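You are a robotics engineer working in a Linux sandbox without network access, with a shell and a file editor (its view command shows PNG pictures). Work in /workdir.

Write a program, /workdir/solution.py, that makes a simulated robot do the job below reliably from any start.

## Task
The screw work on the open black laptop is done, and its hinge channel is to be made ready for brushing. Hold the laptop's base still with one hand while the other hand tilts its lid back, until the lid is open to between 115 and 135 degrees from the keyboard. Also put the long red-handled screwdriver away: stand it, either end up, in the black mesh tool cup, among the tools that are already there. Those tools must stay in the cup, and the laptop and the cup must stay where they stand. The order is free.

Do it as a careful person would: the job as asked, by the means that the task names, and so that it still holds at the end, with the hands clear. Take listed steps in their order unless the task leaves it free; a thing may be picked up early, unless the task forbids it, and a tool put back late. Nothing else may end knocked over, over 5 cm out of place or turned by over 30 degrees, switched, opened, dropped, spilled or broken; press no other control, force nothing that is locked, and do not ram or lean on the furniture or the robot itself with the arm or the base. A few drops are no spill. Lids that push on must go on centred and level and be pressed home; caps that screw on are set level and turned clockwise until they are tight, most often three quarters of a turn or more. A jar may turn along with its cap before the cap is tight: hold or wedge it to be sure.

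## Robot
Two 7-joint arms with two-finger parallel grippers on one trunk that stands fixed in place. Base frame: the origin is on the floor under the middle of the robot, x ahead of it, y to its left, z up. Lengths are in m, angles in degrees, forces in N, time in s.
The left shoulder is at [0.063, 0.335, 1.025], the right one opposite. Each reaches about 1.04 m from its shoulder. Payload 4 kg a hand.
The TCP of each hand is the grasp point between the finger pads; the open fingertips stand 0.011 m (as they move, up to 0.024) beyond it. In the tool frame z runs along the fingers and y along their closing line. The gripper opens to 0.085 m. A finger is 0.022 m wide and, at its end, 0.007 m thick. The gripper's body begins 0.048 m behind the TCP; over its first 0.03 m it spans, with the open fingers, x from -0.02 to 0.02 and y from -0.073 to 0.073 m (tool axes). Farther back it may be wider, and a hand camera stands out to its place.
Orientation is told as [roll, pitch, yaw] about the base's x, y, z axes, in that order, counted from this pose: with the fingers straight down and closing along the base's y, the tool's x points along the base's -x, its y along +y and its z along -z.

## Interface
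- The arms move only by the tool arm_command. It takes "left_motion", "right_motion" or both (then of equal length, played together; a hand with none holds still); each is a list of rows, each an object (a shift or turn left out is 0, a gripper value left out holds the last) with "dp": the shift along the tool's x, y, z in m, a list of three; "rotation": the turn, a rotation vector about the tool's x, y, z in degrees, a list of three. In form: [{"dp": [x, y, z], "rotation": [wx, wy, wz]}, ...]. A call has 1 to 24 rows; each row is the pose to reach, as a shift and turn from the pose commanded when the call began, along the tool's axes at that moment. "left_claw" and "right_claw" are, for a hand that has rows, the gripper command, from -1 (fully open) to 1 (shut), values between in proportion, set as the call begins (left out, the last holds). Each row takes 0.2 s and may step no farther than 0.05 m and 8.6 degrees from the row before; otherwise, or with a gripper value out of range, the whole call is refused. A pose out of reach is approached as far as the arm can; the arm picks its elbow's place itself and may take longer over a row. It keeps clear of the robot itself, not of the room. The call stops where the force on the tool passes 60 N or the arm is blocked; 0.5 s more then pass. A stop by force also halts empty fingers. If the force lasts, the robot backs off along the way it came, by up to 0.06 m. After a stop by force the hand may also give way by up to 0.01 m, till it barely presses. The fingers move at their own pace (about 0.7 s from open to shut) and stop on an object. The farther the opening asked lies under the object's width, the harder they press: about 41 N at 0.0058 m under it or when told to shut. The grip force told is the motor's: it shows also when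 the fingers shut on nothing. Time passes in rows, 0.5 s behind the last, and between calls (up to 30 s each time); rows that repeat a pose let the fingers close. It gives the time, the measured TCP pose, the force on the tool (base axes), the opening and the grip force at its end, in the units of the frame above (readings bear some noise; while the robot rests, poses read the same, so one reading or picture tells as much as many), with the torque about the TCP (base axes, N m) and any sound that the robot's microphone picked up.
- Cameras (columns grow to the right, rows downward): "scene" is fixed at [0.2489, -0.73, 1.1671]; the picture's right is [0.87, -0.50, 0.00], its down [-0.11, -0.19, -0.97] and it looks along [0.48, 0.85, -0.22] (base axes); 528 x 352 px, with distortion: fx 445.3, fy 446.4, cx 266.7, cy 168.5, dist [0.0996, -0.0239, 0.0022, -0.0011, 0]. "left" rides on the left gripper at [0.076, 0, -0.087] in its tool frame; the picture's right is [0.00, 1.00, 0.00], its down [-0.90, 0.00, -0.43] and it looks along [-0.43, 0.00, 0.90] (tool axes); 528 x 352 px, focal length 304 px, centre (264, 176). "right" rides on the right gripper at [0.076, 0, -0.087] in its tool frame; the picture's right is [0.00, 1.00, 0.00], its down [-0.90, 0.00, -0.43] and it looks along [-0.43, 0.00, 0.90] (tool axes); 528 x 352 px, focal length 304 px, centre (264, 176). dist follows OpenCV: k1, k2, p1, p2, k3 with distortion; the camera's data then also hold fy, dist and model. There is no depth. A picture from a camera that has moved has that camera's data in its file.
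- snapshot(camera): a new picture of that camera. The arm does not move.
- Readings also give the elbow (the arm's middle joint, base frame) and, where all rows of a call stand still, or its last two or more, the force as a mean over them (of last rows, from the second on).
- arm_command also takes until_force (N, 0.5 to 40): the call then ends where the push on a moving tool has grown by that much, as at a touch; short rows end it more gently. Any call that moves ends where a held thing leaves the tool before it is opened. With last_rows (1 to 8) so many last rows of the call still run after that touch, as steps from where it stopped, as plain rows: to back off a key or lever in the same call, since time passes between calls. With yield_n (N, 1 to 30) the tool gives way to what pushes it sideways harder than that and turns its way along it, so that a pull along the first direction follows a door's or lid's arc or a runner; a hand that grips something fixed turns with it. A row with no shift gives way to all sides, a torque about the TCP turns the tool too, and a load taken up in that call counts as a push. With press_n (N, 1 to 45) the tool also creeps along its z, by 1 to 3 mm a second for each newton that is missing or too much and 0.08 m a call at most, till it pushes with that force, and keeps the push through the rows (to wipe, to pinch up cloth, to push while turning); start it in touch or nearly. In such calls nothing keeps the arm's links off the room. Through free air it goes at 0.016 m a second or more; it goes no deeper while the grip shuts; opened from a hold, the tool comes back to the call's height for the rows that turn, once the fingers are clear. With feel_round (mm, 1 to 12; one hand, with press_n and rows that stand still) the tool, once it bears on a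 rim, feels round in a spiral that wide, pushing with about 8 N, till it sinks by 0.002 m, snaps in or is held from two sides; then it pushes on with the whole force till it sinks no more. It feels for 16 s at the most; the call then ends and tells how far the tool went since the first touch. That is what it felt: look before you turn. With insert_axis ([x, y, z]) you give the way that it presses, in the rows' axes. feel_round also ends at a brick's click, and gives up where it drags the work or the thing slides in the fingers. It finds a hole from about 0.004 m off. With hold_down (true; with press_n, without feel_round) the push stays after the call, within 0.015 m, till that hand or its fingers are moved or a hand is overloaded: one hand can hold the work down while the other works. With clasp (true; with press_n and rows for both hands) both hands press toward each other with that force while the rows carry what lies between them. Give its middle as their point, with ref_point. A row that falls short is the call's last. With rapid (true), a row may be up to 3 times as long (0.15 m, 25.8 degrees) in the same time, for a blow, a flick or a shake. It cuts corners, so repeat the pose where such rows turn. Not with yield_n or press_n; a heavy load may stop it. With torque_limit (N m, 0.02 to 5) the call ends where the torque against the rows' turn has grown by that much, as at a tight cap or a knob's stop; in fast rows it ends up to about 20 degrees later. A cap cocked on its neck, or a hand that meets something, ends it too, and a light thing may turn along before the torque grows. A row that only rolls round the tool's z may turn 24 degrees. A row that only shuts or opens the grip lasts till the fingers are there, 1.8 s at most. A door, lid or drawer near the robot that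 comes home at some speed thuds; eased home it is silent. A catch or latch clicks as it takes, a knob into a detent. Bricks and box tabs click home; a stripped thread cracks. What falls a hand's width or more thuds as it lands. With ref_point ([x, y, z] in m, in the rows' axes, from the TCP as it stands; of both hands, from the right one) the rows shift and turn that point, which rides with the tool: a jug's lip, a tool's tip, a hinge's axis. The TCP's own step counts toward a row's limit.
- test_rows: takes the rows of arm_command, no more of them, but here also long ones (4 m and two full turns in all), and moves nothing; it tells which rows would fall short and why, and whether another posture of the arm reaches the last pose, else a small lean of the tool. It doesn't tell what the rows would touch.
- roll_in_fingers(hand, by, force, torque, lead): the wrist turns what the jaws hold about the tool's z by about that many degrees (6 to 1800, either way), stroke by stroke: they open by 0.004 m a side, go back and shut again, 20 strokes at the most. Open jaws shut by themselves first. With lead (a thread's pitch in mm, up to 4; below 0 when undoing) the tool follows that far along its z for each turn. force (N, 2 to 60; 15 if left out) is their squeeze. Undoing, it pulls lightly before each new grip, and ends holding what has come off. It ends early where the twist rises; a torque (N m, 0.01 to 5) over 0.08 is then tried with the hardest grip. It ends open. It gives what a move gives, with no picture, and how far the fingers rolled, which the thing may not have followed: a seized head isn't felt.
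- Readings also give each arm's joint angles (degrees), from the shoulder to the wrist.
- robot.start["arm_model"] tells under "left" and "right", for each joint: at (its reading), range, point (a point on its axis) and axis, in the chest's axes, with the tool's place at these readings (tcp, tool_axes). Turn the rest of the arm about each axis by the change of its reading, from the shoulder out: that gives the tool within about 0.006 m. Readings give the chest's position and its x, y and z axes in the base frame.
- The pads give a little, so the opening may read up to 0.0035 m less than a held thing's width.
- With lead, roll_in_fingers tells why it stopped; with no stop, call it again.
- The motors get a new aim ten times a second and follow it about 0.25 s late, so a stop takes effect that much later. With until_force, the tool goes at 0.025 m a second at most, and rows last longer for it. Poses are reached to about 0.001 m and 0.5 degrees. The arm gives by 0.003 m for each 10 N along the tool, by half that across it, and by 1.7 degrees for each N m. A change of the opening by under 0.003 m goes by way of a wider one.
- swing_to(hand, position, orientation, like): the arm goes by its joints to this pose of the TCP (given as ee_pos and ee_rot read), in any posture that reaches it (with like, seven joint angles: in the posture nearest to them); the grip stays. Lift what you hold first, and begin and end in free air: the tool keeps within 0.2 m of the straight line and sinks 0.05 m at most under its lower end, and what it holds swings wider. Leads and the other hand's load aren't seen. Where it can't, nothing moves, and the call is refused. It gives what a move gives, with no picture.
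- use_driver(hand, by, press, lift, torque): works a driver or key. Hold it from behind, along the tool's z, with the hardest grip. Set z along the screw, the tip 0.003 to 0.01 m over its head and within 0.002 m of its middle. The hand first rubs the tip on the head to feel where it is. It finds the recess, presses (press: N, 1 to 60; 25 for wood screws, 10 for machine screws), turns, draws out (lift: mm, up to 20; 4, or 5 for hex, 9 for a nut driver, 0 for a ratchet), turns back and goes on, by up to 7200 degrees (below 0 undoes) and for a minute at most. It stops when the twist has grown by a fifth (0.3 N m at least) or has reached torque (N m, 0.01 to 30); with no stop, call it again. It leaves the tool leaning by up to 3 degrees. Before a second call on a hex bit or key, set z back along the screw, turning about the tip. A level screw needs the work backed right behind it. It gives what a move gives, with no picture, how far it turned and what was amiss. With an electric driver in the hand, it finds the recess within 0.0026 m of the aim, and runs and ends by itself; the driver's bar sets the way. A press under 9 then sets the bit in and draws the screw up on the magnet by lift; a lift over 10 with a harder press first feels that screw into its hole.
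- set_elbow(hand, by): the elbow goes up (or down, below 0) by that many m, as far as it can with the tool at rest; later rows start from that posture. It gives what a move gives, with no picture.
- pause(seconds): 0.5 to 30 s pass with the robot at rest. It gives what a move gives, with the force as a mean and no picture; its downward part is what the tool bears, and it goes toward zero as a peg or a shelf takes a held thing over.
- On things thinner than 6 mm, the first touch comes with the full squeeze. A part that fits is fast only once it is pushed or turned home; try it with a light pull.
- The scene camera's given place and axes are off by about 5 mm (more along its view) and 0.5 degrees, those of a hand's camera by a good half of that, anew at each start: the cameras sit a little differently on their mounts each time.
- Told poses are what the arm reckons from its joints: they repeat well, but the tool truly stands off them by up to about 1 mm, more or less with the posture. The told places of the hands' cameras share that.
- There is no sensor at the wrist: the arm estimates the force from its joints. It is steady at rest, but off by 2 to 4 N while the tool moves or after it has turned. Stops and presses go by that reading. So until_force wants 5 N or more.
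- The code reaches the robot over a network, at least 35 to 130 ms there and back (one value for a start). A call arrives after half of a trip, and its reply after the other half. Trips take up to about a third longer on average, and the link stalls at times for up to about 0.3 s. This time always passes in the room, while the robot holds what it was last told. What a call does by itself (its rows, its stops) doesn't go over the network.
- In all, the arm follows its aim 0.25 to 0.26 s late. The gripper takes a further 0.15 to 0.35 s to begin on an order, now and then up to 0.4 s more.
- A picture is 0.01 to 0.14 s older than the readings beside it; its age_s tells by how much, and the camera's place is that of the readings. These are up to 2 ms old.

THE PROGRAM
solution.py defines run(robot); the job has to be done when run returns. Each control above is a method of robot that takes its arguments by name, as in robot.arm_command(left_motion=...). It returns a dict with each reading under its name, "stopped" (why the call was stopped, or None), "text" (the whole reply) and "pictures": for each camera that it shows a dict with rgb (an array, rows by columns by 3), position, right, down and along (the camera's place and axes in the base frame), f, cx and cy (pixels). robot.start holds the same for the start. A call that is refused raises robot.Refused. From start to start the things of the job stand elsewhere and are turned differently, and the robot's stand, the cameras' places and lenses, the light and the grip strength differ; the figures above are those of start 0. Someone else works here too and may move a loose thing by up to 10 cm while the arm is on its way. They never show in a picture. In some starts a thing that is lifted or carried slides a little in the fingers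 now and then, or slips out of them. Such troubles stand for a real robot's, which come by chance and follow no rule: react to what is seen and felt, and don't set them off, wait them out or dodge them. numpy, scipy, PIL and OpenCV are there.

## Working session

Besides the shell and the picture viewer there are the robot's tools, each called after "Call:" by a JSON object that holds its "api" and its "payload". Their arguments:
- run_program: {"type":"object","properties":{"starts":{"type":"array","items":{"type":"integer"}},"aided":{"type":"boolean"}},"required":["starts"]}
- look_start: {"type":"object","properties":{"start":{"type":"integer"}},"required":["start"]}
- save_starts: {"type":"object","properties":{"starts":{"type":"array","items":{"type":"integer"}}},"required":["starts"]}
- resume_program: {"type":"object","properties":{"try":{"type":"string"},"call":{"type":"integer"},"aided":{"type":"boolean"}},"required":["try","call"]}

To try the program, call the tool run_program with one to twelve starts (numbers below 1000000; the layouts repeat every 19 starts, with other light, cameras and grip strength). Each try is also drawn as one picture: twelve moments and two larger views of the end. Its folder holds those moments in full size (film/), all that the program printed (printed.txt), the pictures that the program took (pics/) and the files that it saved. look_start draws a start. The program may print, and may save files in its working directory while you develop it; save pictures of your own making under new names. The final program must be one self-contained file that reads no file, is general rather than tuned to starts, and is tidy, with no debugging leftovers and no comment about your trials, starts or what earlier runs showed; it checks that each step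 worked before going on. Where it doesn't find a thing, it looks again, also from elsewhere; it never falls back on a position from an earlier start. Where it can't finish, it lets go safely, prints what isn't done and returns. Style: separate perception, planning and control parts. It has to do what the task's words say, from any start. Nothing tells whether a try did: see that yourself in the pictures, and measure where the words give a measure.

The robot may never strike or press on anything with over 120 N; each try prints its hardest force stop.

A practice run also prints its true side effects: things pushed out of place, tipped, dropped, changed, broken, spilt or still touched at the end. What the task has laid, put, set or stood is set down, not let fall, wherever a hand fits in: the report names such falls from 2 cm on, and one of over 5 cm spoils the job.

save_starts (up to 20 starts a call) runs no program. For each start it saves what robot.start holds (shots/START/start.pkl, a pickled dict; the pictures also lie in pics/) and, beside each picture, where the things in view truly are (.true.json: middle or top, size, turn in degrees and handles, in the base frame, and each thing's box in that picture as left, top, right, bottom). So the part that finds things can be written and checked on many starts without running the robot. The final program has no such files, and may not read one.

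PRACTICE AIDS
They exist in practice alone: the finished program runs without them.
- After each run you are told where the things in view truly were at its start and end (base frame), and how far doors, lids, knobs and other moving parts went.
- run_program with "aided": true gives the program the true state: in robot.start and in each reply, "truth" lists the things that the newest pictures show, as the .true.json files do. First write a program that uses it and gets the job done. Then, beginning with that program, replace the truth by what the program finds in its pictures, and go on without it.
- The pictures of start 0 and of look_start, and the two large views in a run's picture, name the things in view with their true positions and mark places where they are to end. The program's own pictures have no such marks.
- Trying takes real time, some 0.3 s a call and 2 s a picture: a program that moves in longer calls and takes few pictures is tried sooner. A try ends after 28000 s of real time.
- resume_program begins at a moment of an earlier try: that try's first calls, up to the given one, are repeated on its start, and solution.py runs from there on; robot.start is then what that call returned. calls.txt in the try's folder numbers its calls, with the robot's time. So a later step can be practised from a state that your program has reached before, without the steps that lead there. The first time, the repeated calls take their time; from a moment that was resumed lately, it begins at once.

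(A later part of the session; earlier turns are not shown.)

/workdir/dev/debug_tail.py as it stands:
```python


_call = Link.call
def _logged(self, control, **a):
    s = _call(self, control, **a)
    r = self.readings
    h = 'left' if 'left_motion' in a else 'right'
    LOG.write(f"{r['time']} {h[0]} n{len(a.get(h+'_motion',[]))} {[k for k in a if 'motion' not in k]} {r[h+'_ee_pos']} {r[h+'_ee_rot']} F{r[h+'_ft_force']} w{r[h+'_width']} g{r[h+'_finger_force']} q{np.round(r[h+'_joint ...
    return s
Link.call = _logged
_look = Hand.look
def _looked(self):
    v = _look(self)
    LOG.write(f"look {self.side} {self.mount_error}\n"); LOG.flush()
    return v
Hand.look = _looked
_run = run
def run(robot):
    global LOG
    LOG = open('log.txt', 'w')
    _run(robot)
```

Call:
{"api": "run_program", "payload": {"starts": [22,23,25,26,27], "aided": true}}

```text
start 22: the program ran to its end; ended at 167 s after 102 calls; force stops 0; side effects: none; picture: runs/015_start22/film.png
truly, at the start (base frame, m): open laptop middle [0.63, 0.226, 0.779], turned -91.0 degrees; laptop lid middle [0.733, 0.223, 0.898], turned to 85.0 degrees (shut 0.0, open 135.0); red screwdriver middle [0.593, -0.03, 0.78], turned -90.0 degrees; mesh tool cup middle [0.64, -0.17, 0.82], turned -90.0 degrees; black screwdriver middle [0.631, -0.148, 0.854], turned -87.0 degrees; long nose pliers middle [0.61, -0.171, 0.85], turned -88.0 degrees; orange screwdriver middle [0.636, -0.161, 0.838], turned -89.0 degrees; teal precision screwdriver middle [0.634, -0.186, 0.84], turned -98.0 degrees; teal precision screwdriver middle [0.633, -0.171, 0.833], turned -88.0 degrees; grey precision screwdriver middle [0.65, -0.163, 0.83], turned -143.0 degrees; wad of old tape middle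 [0.569, -0.211, 0.775]; right arrow key middle [0.597, 0.105, 0.787], slid to -0.0 (shut 0.0, open 0.001); page down key middle [0.609, 0.105, 0.787], slid to -0.0 (shut 0.0, open 0.001); loose letter t keycap middle [0.715, -0.185, 0.771], turned -78.0 degrees; down arrow key middle [0.598, 0.126, 0.787], slid to -0.0 (shut 0.0, open 0.001); up arrow key middle [0.61, 0.125, 0.787], slid to -0.0 (shut 0.0, open 0.001)
truly, at the end (base frame, m): open laptop middle [0.63, 0.226, 0.779], turned -91.0 degrees; laptop lid middle [0.733, 0.223, 0.898], turned to 85.0 degrees (shut 0.0, open 135.0); red screwdriver middle [0.647, -0.195, 0.877], turned 122.0 degrees; mesh tool cup middle [0.64, -0.17, 0.82], turned -89.0 degrees; black screwdriver middle [0.631, -0.148, 0.855], turned -84.0 degrees; long nose pliers middle [0.61, -0.171, 0.85], turned -88.0 degrees; teal precision screwdriver middle [0.634, -0.181, 0.839], turned -98.0 degrees; orange screwdriver middle [0.637, -0.159, 0.837], turned -85.0 degrees; teal precision screwdriver middle [0.635, -0.169, 0.833], turned -85.0 degrees; grey precision screwdriver middle [0.658, -0.165, 0.832], turned -35.0 degrees; right click key middle [0.541, 0.227, 0.787], slid to -0.0 (shut 0.0, open 0.001); touchpad middle [0.568, 0.246, 0.787], slid to -0.0 (shut 0.0, open 0.001); space key middle [0.61, 0.248, 0.787], slid to -0.0 (shut 0.0, open 0.001); right alt key middle [0.609, 0.199, 0.787], slid to -0.0 (shut 0.0, open 0.001); menu key middle [0.609, 0.183, 0.787], slid to -0.0 (shut 0.0, open 0.001); letter n key middle [0.627, 0.226, 0.787], slid to -0.0 (shut 0.0, open 0.001)
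truly, parts that move: laptop lid turns from 0 (shut) to 135 (open) degrees: 85 at the start, 85 to 85 on the way, 85 at the end; right arrow key slides from 0 (shut) to 1 (open) mm: -0 at the start, -0 to -0 on the way, -0 at the end; page down key slides from 0 (shut) to 1 (open) mm: -0 at the start, -0 to -0 on the way, -0 at the end; down arrow key slides from 0 (shut) to 1 (open) mm: -0 at the start, -0 to -0 on the way, -0 at the end; up arrow key slides from 0 (shut) to 1 (open) mm: -0 at the start, -0 to -0 on the way, -0 at the end; right click key slides from 0 (shut) to 1 (open) mm: -0 at the start, -0 to -0 on the way, -0 at the end; touchpad slides from 0 (shut) to 1 (open) mm: -0 at the start, -0 to -0 on the way, -0 at the end; space key slides from 0 (shut) to 1 (open) mm: -0 at the start, -0 to -0 on the way, -0 at the end
start 22 drop at 0.5
DBG mount [0.0014 0.0028 0.0002 0.03  ] 0.62
DBG mount [ 0.0022 -0.0001 -0.0006 -0.0642] 0.61
DBG laptop [0.6289 0.2282 0.7691]
DBG cup [ 0.6372 -0.1703  0.7691] -171.9 [(28, -74), (28, -18), (28, -46)]
DBG driver [ 0.6968 -0.0305  0.7775] [-0.999  0.001  0.04 ] True
DBG hover Grasp(along=0.134, pitch=18, spin=0, flipped=False) [ 0.0025 -0.0007  0.    ] 0.96
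LET GO at [ 0.68  -0.173  0.914]
Setback: the screwdriver slipped out of the fingers.
DBG held [ 0.1295 -0.      0.0482] [-0.0706  0.     -0.0122] [ 0.0025 -0.     -0.0041] [0.0014 0.0041 0.    ] 0.0048
DBG held [ 0.1291 -0.      0.0467] [-0.072   0.     -0.0102] [-0.0004 -0.     -0.0015] [0.0016 0.0041 0.    ] 0.0048
DBG gap -0.0025
DBG final butt [ 0.0044 -0.0212  0.0025] mid [ 0.6444 -0.1953  0.8775]
The screwdriver leans by 2 degrees.
True

start 23: the program ran to its end; ended at 174 s after 103 calls; force stops 0; side effects: driver grey was pushed out of place; picture: runs/015_start23/film.png
truly, at the start (base frame, m): open laptop middle [0.68, 0.226, 0.779], turned -91.0 degrees; laptop lid middle [0.783, 0.223, 0.898], turned to 85.0 degrees (shut 0.0, open 135.0); red screwdriver middle [0.643, -0.03, 0.78], turned -90.0 degrees; mesh tool cup middle [0.69, -0.17, 0.82], turned -90.0 degrees; black screwdriver middle [0.681, -0.148, 0.854], turned -87.0 degrees; long nose pliers middle [0.66, -0.171, 0.85], turned -88.0 degrees; orange screwdriver middle [0.686, -0.161, 0.838], turned -89.0 degrees; teal precision screwdriver middle [0.684, -0.186, 0.84], turned -98.0 degrees; teal precision screwdriver middle [0.683, -0.171, 0.833], turned -88.0 degrees; right click key middle [0.591, 0.227, 0.787], slid to -0.0 (shut 0.0, open 0.001); touchpad middle [0.618, 0.246, 0.787], slid to -0.0 (shut 0.0, open 0.001)
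truly, at the end (base frame, m): open laptop middle [0.68, 0.226, 0.779], turned -91.0 degrees; laptop lid middle [0.783, 0.223, 0.898], turned to 85.0 degrees (shut 0.0, open 135.0); red screwdriver middle [0.697, -0.194, 0.877], turned -126.0 degrees; mesh tool cup middle [0.692, -0.169, 0.82], turned -88.0 degrees; black screwdriver middle [0.682, -0.145, 0.853], turned -77.0 degrees; long nose pliers middle [0.662, -0.171, 0.85], turned -86.0 degrees; orange screwdriver middle [0.687, -0.156, 0.838], turned -82.0 degrees; teal precision screwdriver middle [0.686, -0.178, 0.838], turned -93.0 degrees; teal precision screwdriver middle [0.686, -0.165, 0.833], turned -82.0 degrees; grey precision screwdriver middle [0.703, -0.149, 0.833], turned -104.0 degrees; right click key middle [0.591, 0.227, 0.787], slid to -0.0 (shut 0.0, open 0.001); touchpad middle [0.618, 0.246, 0.787], slid to -0.0 (shut 0.0, open 0.001); wad of old tape middle [0.619, -0.211, 0.775]; space key middle [0.66, 0.248, 0.787], slid to -0.0 (shut 0.0, open 0.001); right alt key middle [0.659, 0.199, 0.787], slid to -0.0 (shut 0.0, open 0.001); menu key middle [0.659, 0.183, 0.787], slid to -0.0 (shut 0.0, open 0.001)
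truly, parts that move: laptop lid turns from 0 (shut) to 135 (open) degrees: 85 at the start, 85 to 85 on the way, 85 at the end; right click key slides from 0 (shut) to 1 (open) mm: -0 at the start, -0 to -0 on the way, -0 at the end; touchpad slides from 0 (shut) to 1 (open) mm: -0 at the start, -0 to -0 on the way, -0 at the end; space key slides from 0 (shut) to 1 (open) mm: -0 at the start, -0 to -0 on the way, -0 at the end; right alt key slides from 0 (shut) to 1 (open) mm: -0 at the start, -0 to -0 on the way, -0 at the end; menu key slides from 0 (shut) to 1 (open) mm: -0 at the start, -0 to -0 on the way, -0 at the end; fn key slides from 0 (shut) to 1 (open) mm: -0 at the start, -0 to -0 on the way, -0 at the end; home key slides from 0 (shut) to 1 (open) mm: -0 at the start, -0 to -0 on the way, -0 at the end
start 23 drop at 0.75
DBG mount [ 0.0019  0.0009 -0.0011  0.3613] 0.64
DBG mount [-0.0015 -0.0017 -0.0008  0.0039] 0.65
DBG laptop [0.6818 0.2273 0.7692]
DBG cup [ 0.691  -0.1691  0.7692] -174.5 [(28, -77), (28, -49), (28, 63)]
DBG driver [ 0.7506 -0.0284  0.7786] [-1.    -0.003  0.026] True
DBG hover Grasp(along=0.134, pitch=18, spin=0, flipped=False) [ 0.0006 -0.0008  0.    ] 0.93
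LET GO at [ 0.707 -0.192  0.923]
Setback: the screwdriver slipped out of the fingers.
DBG held [ 0.1283 -0.      0.0641] [-0.0645  0.     -0.0165] [ 0.0052 -0.     -0.0002] [0.0024 0.0004 0.    ] 0.0049
DBG held [ 0.1283 -0.      0.0635] [-0.065   0.     -0.0157] [ 0.     -0.     -0.0006] [0.0025 0.0004 0.    ] 0.0049
DBG gap -0.0025
DBG final butt [ 0.0062 -0.0231  0.0032] mid [ 0.6978 -0.1932  0.8784]
The screwdriver leans by 1 degrees.
True

start 25: the program ran to its end; ended at 176 s after 119 calls; force stops 0; side effects: none; picture: runs/015_start25/film.png
truly, at the start (base frame, m): open laptop middle [0.58, 0.126, 0.779], turned -91.0 degrees; laptop lid middle [0.683, 0.123, 0.898], turned to 85.0 degrees (shut 0.0, open 135.0); red screwdriver middle [0.543, -0.13, 0.78], turned -90.0 degrees; mesh tool cup middle [0.59, -0.27, 0.82], turned -90.0 degrees; black screwdriver middle [0.581, -0.248, 0.854], turned -87.0 degrees; orange screwdriver middle [0.586, -0.261, 0.838], turned -89.0 degrees; long nose pliers middle [0.56, -0.271, 0.85], turned -88.0 degrees; teal precision screwdriver middle [0.583, -0.271, 0.833], turned -88.0 degrees; teal precision screwdriver middle [0.584, -0.286, 0.84], turned -98.0 degrees; grey precision screwdriver middle [0.6, -0.263, 0.83], turned -143.0 degrees; right arrow key middle [0.547, 0.005, 0.787], slid to -0.0 (shut 0.0, open 0.001); right click key middle [0.491, 0.127, 0.787], slid to -0.0 (shut 0.0, open 0.001); page down key middle [0.559, 0.005, 0.787], slid to -0.0 (shut 0.0, open 0.001); down arrow key middle [0.548, 0.026, 0.787], slid to -0.0 (shut 0.0, open 0.001); up arrow key middle [0.56, 0.025, 0.787], slid to -0.0 (shut 0.0, open 0.001); left arrow key middle [0.548, 0.046,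 0.787], slid to -0.0 (shut 0.0, open 0.001)
truly, at the end (base frame, m): open laptop middle [0.58, 0.126, 0.779], turned -91.0 degrees; laptop lid middle [0.683, 0.123, 0.898], turned to 85.0 degrees (shut 0.0, open 135.0); red screwdriver middle [0.599, -0.298, 0.877], turned 121.0 degrees; mesh tool cup middle [0.59, -0.27, 0.82], turned -90.0 degrees; black screwdriver middle [0.581, -0.248, 0.854], turned -87.0 degrees; orange screwdriver middle [0.586, -0.261, 0.838], turned -89.0 degrees; long nose pliers middle [0.56, -0.271, 0.85], turned -88.0 degrees; teal precision screwdriver middle [0.583, -0.285, 0.84], turned -98.0 degrees; teal precision screwdriver middle [0.584, -0.271, 0.833], turned -88.0 degrees; grey precision screwdriver middle [0.6, -0.263, 0.83], turned -143.0 degrees; fn key middle [0.562, 0.229, 0.787], slid to -0.0 (shut 0.0, open 0.001); left ctrl key middle [0.562, 0.248, 0.787], slid to -0.0 (shut 0.0, open 0.001); home key middle [0.562, 0.214, 0.787], slid to -0.0 (shut 0.0, open 0.001); left alt key middle [0.561, 0.197, 0.787], slid to -0.0 (shut 0.0, open 0.001); left shift key middle [0.58, 0.243, 0.787], slid to -0.0 (shut 0.0, open 0.001); letter z key middle [0.579, 0.219, 0.787], slid to -0.0 (shut 0.0, open 0.001)
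truly, parts that move: laptop lid turns from 0 (shut) to 135 (open) degrees: 85 at the start, 85 to 85 on the way, 85 at the end; right arrow key slides from 0 (shut) to 1 (open) mm: -0 at the start, -0 to -0 on the way, -0 at the end; right click key slides from 0 (shut) to 1 (open) mm: -0 at the start, -0 to -0 on the way, -0 at the end; page down key slides from 0 (shut) to 1 (open) mm: -0 at the start, -0 to -0 on the way, -0 at the end; down arrow key slides from 0 (shut) to 1 (open) mm: -0 at the start, -0 to -0 on the way, -0 at the end; up arrow key slides from 0 (shut) to 1 (open) mm: -0 at the start, -0 to -0 on the way, -0 at the end; left arrow key slides from 0 (shut) to 1 (open) mm: -0 at the start, -0 to -0 on the way, -0 at the end; right shift key slides from 0 (shut) to 1 (open) mm: -0 at the start, -0 to -0 on the way, -0 at the end
start 25 drop at 0.35
DBG mount [ 0.0006 -0.0008 -0.0035  0.176 ] 0.59
DBG mount [-3.700e-03 -3.000e-04  4.500e-03  3.716e-01] 0.78
DBG laptop [0.5814 0.1279 0.7677]
DBG cup [ 0.5913 -0.2692  0.7677] -175.3 [(28, -73), (28, -45), (28, -5)]
DBG driver [ 0.6503 -0.1286  0.7772] [-0.999 -0.004  0.04 ] True
DBG hover Grasp(along=0.134, pitch=18, spin=0, flipped=False) [0.0006 0.0002 0.    ] 0.93
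LET GO at [ 0.631 -0.25   0.91 ]
Setback: the screwdriver slipped out of the fingers.
DBG driver [ 0.5895 -0.0603  0.7787] [-0.993  0.116  0.023] True
DBG hover Grasp(along=0.134, pitch=18, spin=0, flipped=False) [0.0005 0.0002 0.    ] 0.88
DBG held [ 0.129  -0.      0.0599] [-0.0696  0.     -0.0051] [ 0.0002 -0.     -0.0011] [ 0.0008 -0.0022  0.    ] 0.0052
DBG held [ 0.1284 -0.      0.0594] [-0.0706  0.     -0.0043] [-0.0005 -0.     -0.0005] [ 0.0004 -0.002   0.    ] 0.0052
DBG gap -0.0005
DBG final butt [ 0.0096 -0.027   0.0043] mid [ 0.5998 -0.2968  0.878 ]
The screwdriver leans by 1 degrees.
True

start 26: the program ran to its end; ended at 170 s after 102 calls; force stops 0; side effects: none; picture: runs/015_start26/film.png
truly, at the start (base frame, m): open laptop middle [0.63, 0.126, 0.779], turned -91.0 degrees; laptop lid middle [0.733, 0.123, 0.898], turned to 85.0 degrees (shut 0.0, open 135.0); red screwdriver middle [0.593, -0.13, 0.78], turned -90.0 degrees; mesh tool cup middle [0.64, -0.27, 0.82], turned -90.0 degrees; right click key middle [0.541, 0.127, 0.787], slid to -0.0 (shut 0.0, open 0.001); touchpad middle [0.568, 0.146, 0.787], slid to -0.0 (shut 0.0, open 0.001); left alt key middle [0.611, 0.197, 0.787], slid to -0.0 (shut 0.0, open 0.001); space key middle [0.61, 0.148, 0.787], slid to -0.0 (shut 0.0, open 0.001); home key middle [0.612, 0.214, 0.787], slid to -0.0 (shut 0.0, open 0.001); fn key middle [0.612, 0.229, 0.787], slid to -0.0 (shut 0.0, open 0.001); left ctrl key middle [0.612, 0.248, 0.787], slid to -0.0 (shut 0.0, open 0.001); right alt key middle [0.609, 0.099, 0.787], slid to -0.0 (shut 0.0, open 0.001); letter c key middle [0.628, 0.182, 0.787], slid to -0.0 (shut 0.0, open 0.001); letter v key middle [0.628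, 0.163, 0.787], slid to -0.0 (shut 0.0, open 0.001); letter x key middle [0.629, 0.2, 0.787], slid to -0.0 (shut 0.0, open 0.001); letter b key middle [0.628, 0.145, 0.787], slid to -0.0 (shut 0.0, open 0.001)
truly, at the end (base frame, m): open laptop middle [0.63, 0.126, 0.779], turned -91.0 degrees; laptop lid middle [0.733, 0.123, 0.898], turned to 85.0 degrees (shut 0.0, open 135.0); red screwdriver middle [0.646, -0.293, 0.877], turned 169.0 degrees; mesh tool cup middle [0.641, -0.268, 0.82], turned -87.0 degrees; black screwdriver middle [0.633, -0.247, 0.855], turned -80.0 degrees; orange screwdriver middle [0.638, -0.258, 0.837], turned -85.0 degrees; long nose pliers middle [0.612, -0.27, 0.85], turned -86.0 degrees; teal precision screwdriver middle [0.635, -0.281, 0.839], turned -95.0 degrees; teal precision screwdriver middle [0.637, -0.268, 0.832], turned -85.0 degrees; grey precision screwdriver middle [0.655, -0.262, 0.831], turned -132.0 degrees; fn key middle [0.612, 0.229, 0.787], slid to -0.0 (shut 0.0, open 0.001); left ctrl key middle [0.612, 0.248, 0.787], slid to -0.0 (shut 0.0, open 0.001); home key middle [0.612, 0.214, 0.787], slid to -0.0 (shut 0.0, open 0.001); left alt key middle [0.611, 0.197, 0.787], slid to -0.0 (shut 0.0, open 0.001); left shift key middle [0.63, 0.243, 0.787], slid to -0.0 (shut 0.0, open 0.001); letter z key middle [0.629, 0.218, 0.787], slid to -0.0 (shut 0.0, open 0.001)
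truly, parts that move: laptop lid turns from 0 (shut) to 135 (open) degrees: 85 at the start, 85 to 85 on the way, 85 at the end; right click key slides from 0 (shut) to 1 (open) mm: -0 at the start, -0 to -0 on the way, -0 at the end; touchpad slides from 0 (shut) to 1 (open) mm: -0 at the start, -0 to -0 on the way, -0 at the end; left alt key slides from 0 (shut) to 1 (open) mm: -0 at the start, -0 to -0 on the way, -0 at the end; space key slides from 0 (shut) to 1 (open) mm: -0 at the start, -0 to -0 on the way, -0 at the end; home key slides from 0 (shut) to 1 (open) mm: -0 at the start, -0 to -0 on the way, -0 at the end; fn key slides from 0 (shut) to 1 (open) mm: -0 at the start, -0 to -0 on the way, -0 at the end; left ctrl key slides from 0 (shut) to 1 (open) mm: -0 at the start, -0 to -0 on the way, -0 at the end
start 26 drop at 0.42
DBG mount [ 0.0009 -0.0004  0.0014 -0.0042] 0.6
DBG mount [-0.0063  0.0006  0.0059 -0.0202] 0.74
DBG laptop [0.6316 0.1248 0.7691]
DBG cup [ 0.6393 -0.2705  0.7691] -173.8 [(28, -76), (28, -48), (28, -8)]
DBG driver [ 0.6988 -0.1311  0.7789] [-0.999 -0.002  0.038] True
DBG hover Grasp(along=0.134, pitch=18, spin=0, flipped=False) [0.0016 0.0013 0.    ] 0.94
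LET GO at [ 0.682 -0.27   0.914]
Setback: the screwdriver slipped out of the fingers.
DBG held [ 0.1297 -0.      0.0436] [-0.0727  0.     -0.0085] [ 0.0029 -0.     -0.008 ] [0.0031 0.0025 0.    ] 0.0048
DBG held [ 0.1288 -0.      0.0423] [-0.074   0.     -0.0083] [-0.0009  0.     -0.0013] [0.003  0.0025 0.    ] 0.0048
DBG gap -0.0031
DBG standing 160 0.79
DBG final butt [ 0.0097 -0.0211  0.004 ] mid [ 0.6472 -0.2919  0.8791]
The screwdriver leans by 1 degrees.
True

start 27: the program ran to its end; ended at 111 s after 67 calls; force stops 0; side effects: none; picture: runs/015_start27/film.png
truly, at the start (base frame, m): open laptop middle [0.63, 0.176, 0.779], turned -91.0 degrees; laptop lid middle [0.733, 0.173, 0.898], turned to 85.0 degrees (shut 0.0, open 135.0); red screwdriver middle [0.593, -0.08, 0.78], turned -90.0 degrees; mesh tool cup middle [0.64, -0.22, 0.82], turned -90.0 degrees; black screwdriver middle [0.631, -0.198, 0.854], turned -87.0 degrees; right click key middle [0.541, 0.177, 0.787], slid to -0.0 (shut 0.0, open 0.001); touchpad middle [0.568, 0.196, 0.787], slid to -0.0 (shut 0.0, open 0.001); long nose pliers middle [0.61, -0.221, 0.85], turned -88.0 degrees; orange screwdriver middle [0.636, -0.211, 0.838], turned -89.0 degrees; left alt key middle [0.611, 0.247, 0.787], slid to -0.0 (shut 0.0, open 0.001); home key middle [0.612, 0.264, 0.787], slid to -0.0 (shut 0.0, open 0.001); fn key middle [0.612, 0.279, 0.787], slid to -0.0 (shut 0.0, open 0.001); space key middle [0.61, 0.198, 0.787], slid to -0.0 (shut 0.0, open 0.001); left ctrl key middle [0.612, 0.298, 0.787], slid to -0.0 (shut 0.0, open 0.001); teal precision screwdriver middle [0.634, -0.236, 0.84], turned -98.0 degrees; letter x key middle [0.629, 0.25, 0.787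], slid to -0.0 (shut 0.0, open 0.001)
truly, at the end (base frame, m): open laptop middle [0.63, 0.176, 0.779], turned -91.0 degrees; laptop lid middle [0.733, 0.173, 0.898], turned to 85.0 degrees (shut 0.0, open 135.0); red screwdriver middle [0.671, -0.213, 0.871], turned -103.0 degrees; mesh tool cup middle [0.64, -0.22, 0.82], turned -90.0 degrees; black screwdriver middle [0.631, -0.198, 0.853], turned -87.0 degrees; orange screwdriver middle [0.637, -0.21, 0.838], turned -88.0 degrees; long nose pliers middle [0.61, -0.221, 0.85], turned -88.0 degrees; teal precision screwdriver middle [0.633, -0.233, 0.839], turned -97.0 degrees; teal precision screwdriver middle [0.633, -0.22, 0.833], turned -88.0 degrees; grey precision screwdriver middle [0.651, -0.208, 0.831], turned -162.0 degrees; touchpad middle [0.568, 0.196, 0.787], slid to -0.0 (shut 0.0, open 0.001); right click key middle [0.541, 0.177, 0.787], slid to -0.0 (shut 0.0, open 0.001); left alt key middle [0.611, 0.247, 0.787], slid to -0.0 (shut 0.0, open 0.001); home key middle [0.612, 0.264, 0.787], slid to -0.0 (shut 0.0, open 0.001); space key middle [0.61, 0.198, 0.787], slid to -0.0 (shut 0.0, open 0.001); letter c key middle [0.628, 0.232, 0.787], slid to -0.0 (shut 0.0, open 0.001)
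truly, parts that move: laptop lid turns from 0 (shut) to 135 (open) degrees: 85 at the start, 85 to 85 on the way, 85 at the end; right click key slides from 0 (shut) to 1 (open) mm: -0 at the start, -0 to -0 on the way, -0 at the end; touchpad slides from 0 (shut) to 1 (open) mm: -0 at the start, -0 to -0 on the way, -0 at the end; left alt key slides from 0 (shut) to 1 (open) mm: -0 at the start, -0 to -0 on the way, -0 at the end; home key slides from 0 (shut) to 1 (open) mm: -0 at the start, -0 to -0 on the way, -0 at the end; fn key slides from 0 (shut) to 1 (open) mm: -0 at the start, -0 to -0 on the way, -0 at the end; space key slides from 0 (shut) to 1 (open) mm: -0 at the start, -0 to -0 on the way, -0 at the end; left ctrl key slides from 0 (shut) to 1 (open) mm: -0 at the start, -0 to -0 on the way, -0 at the end
start 27 drop at None
DBG mount [-0.0032 -0.0041  0.0028  0.0104] 0.61
DBG mount [-0.0022  0.0005  0.001  -0.0195] 0.68
DBG laptop [0.6297 0.1758 0.7705]
DBG cup [ 0.6406 -0.2202  0.7705] -175.1 [(28, -73), (28, -45), (28, -5)]
DBG driver [ 0.7002 -0.0802  0.7767] [-0.999  0.     0.038] True
DBG hover Grasp(along=0.134, pitch=18, spin=0, flipped=False) [ 0.0009 -0.      0.    ] 0.95
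DBG held [ 0.1277 -0.      0.0603] [-0.0707  0.     -0.0056] [-0.0013 -0.     -0.0003] [-0.0015 -0.0006  0.    ] 0.0053
DBG held [ 0.127  -0.      0.0599] [-0.0714  0.     -0.0058] [-0.0007 -0.     -0.0004] [-0.0016 -0.0005  0.    ] 0.0053
LET GO at [ 0.655 -0.238  0.89 ]
the screwdriver slipped out of the fingers
```

```bash
cd /workdir; ls; ls src dev; cat dev/build.sh; wc -l src/*
```

```text
dev
pics
runs
shots
solution.py
src
start0
dev:
a.png
aided1.py
b.png
build.sh
debug_tail.py
ed.py
exp_tail.py
f1.py
f2.py
lib.py
meas.py
mk_tail.py
mont.py
show.py
src_tipdown
summ.py
summ2.py
t1.py
t10.py
t11.py
t2.py
t3.py
t4.py
t5.py
t6.py
t7.py
t8.py
t9.py
tail_drop.py

src:
a_head.py
b_perception.py
c_planning.py
d_control.py
e_job.py
#!/bin/bash
cd /workdir
if [ "$1" = final ]; then cat src/*.py | grep -v '"DBG' > solution.py; else cat src/*.py dev/debug_tail.py $2 > solution.py; fi
python3 -m py_compile solution.py && wc -l solution.py; rm -rf __pycache__
  234 src/a_head.py
  416 src/b_perception.py
  269 src/c_planning.py
  142 src/d_control.py
  398 src/e_job.py
 1459 total
```

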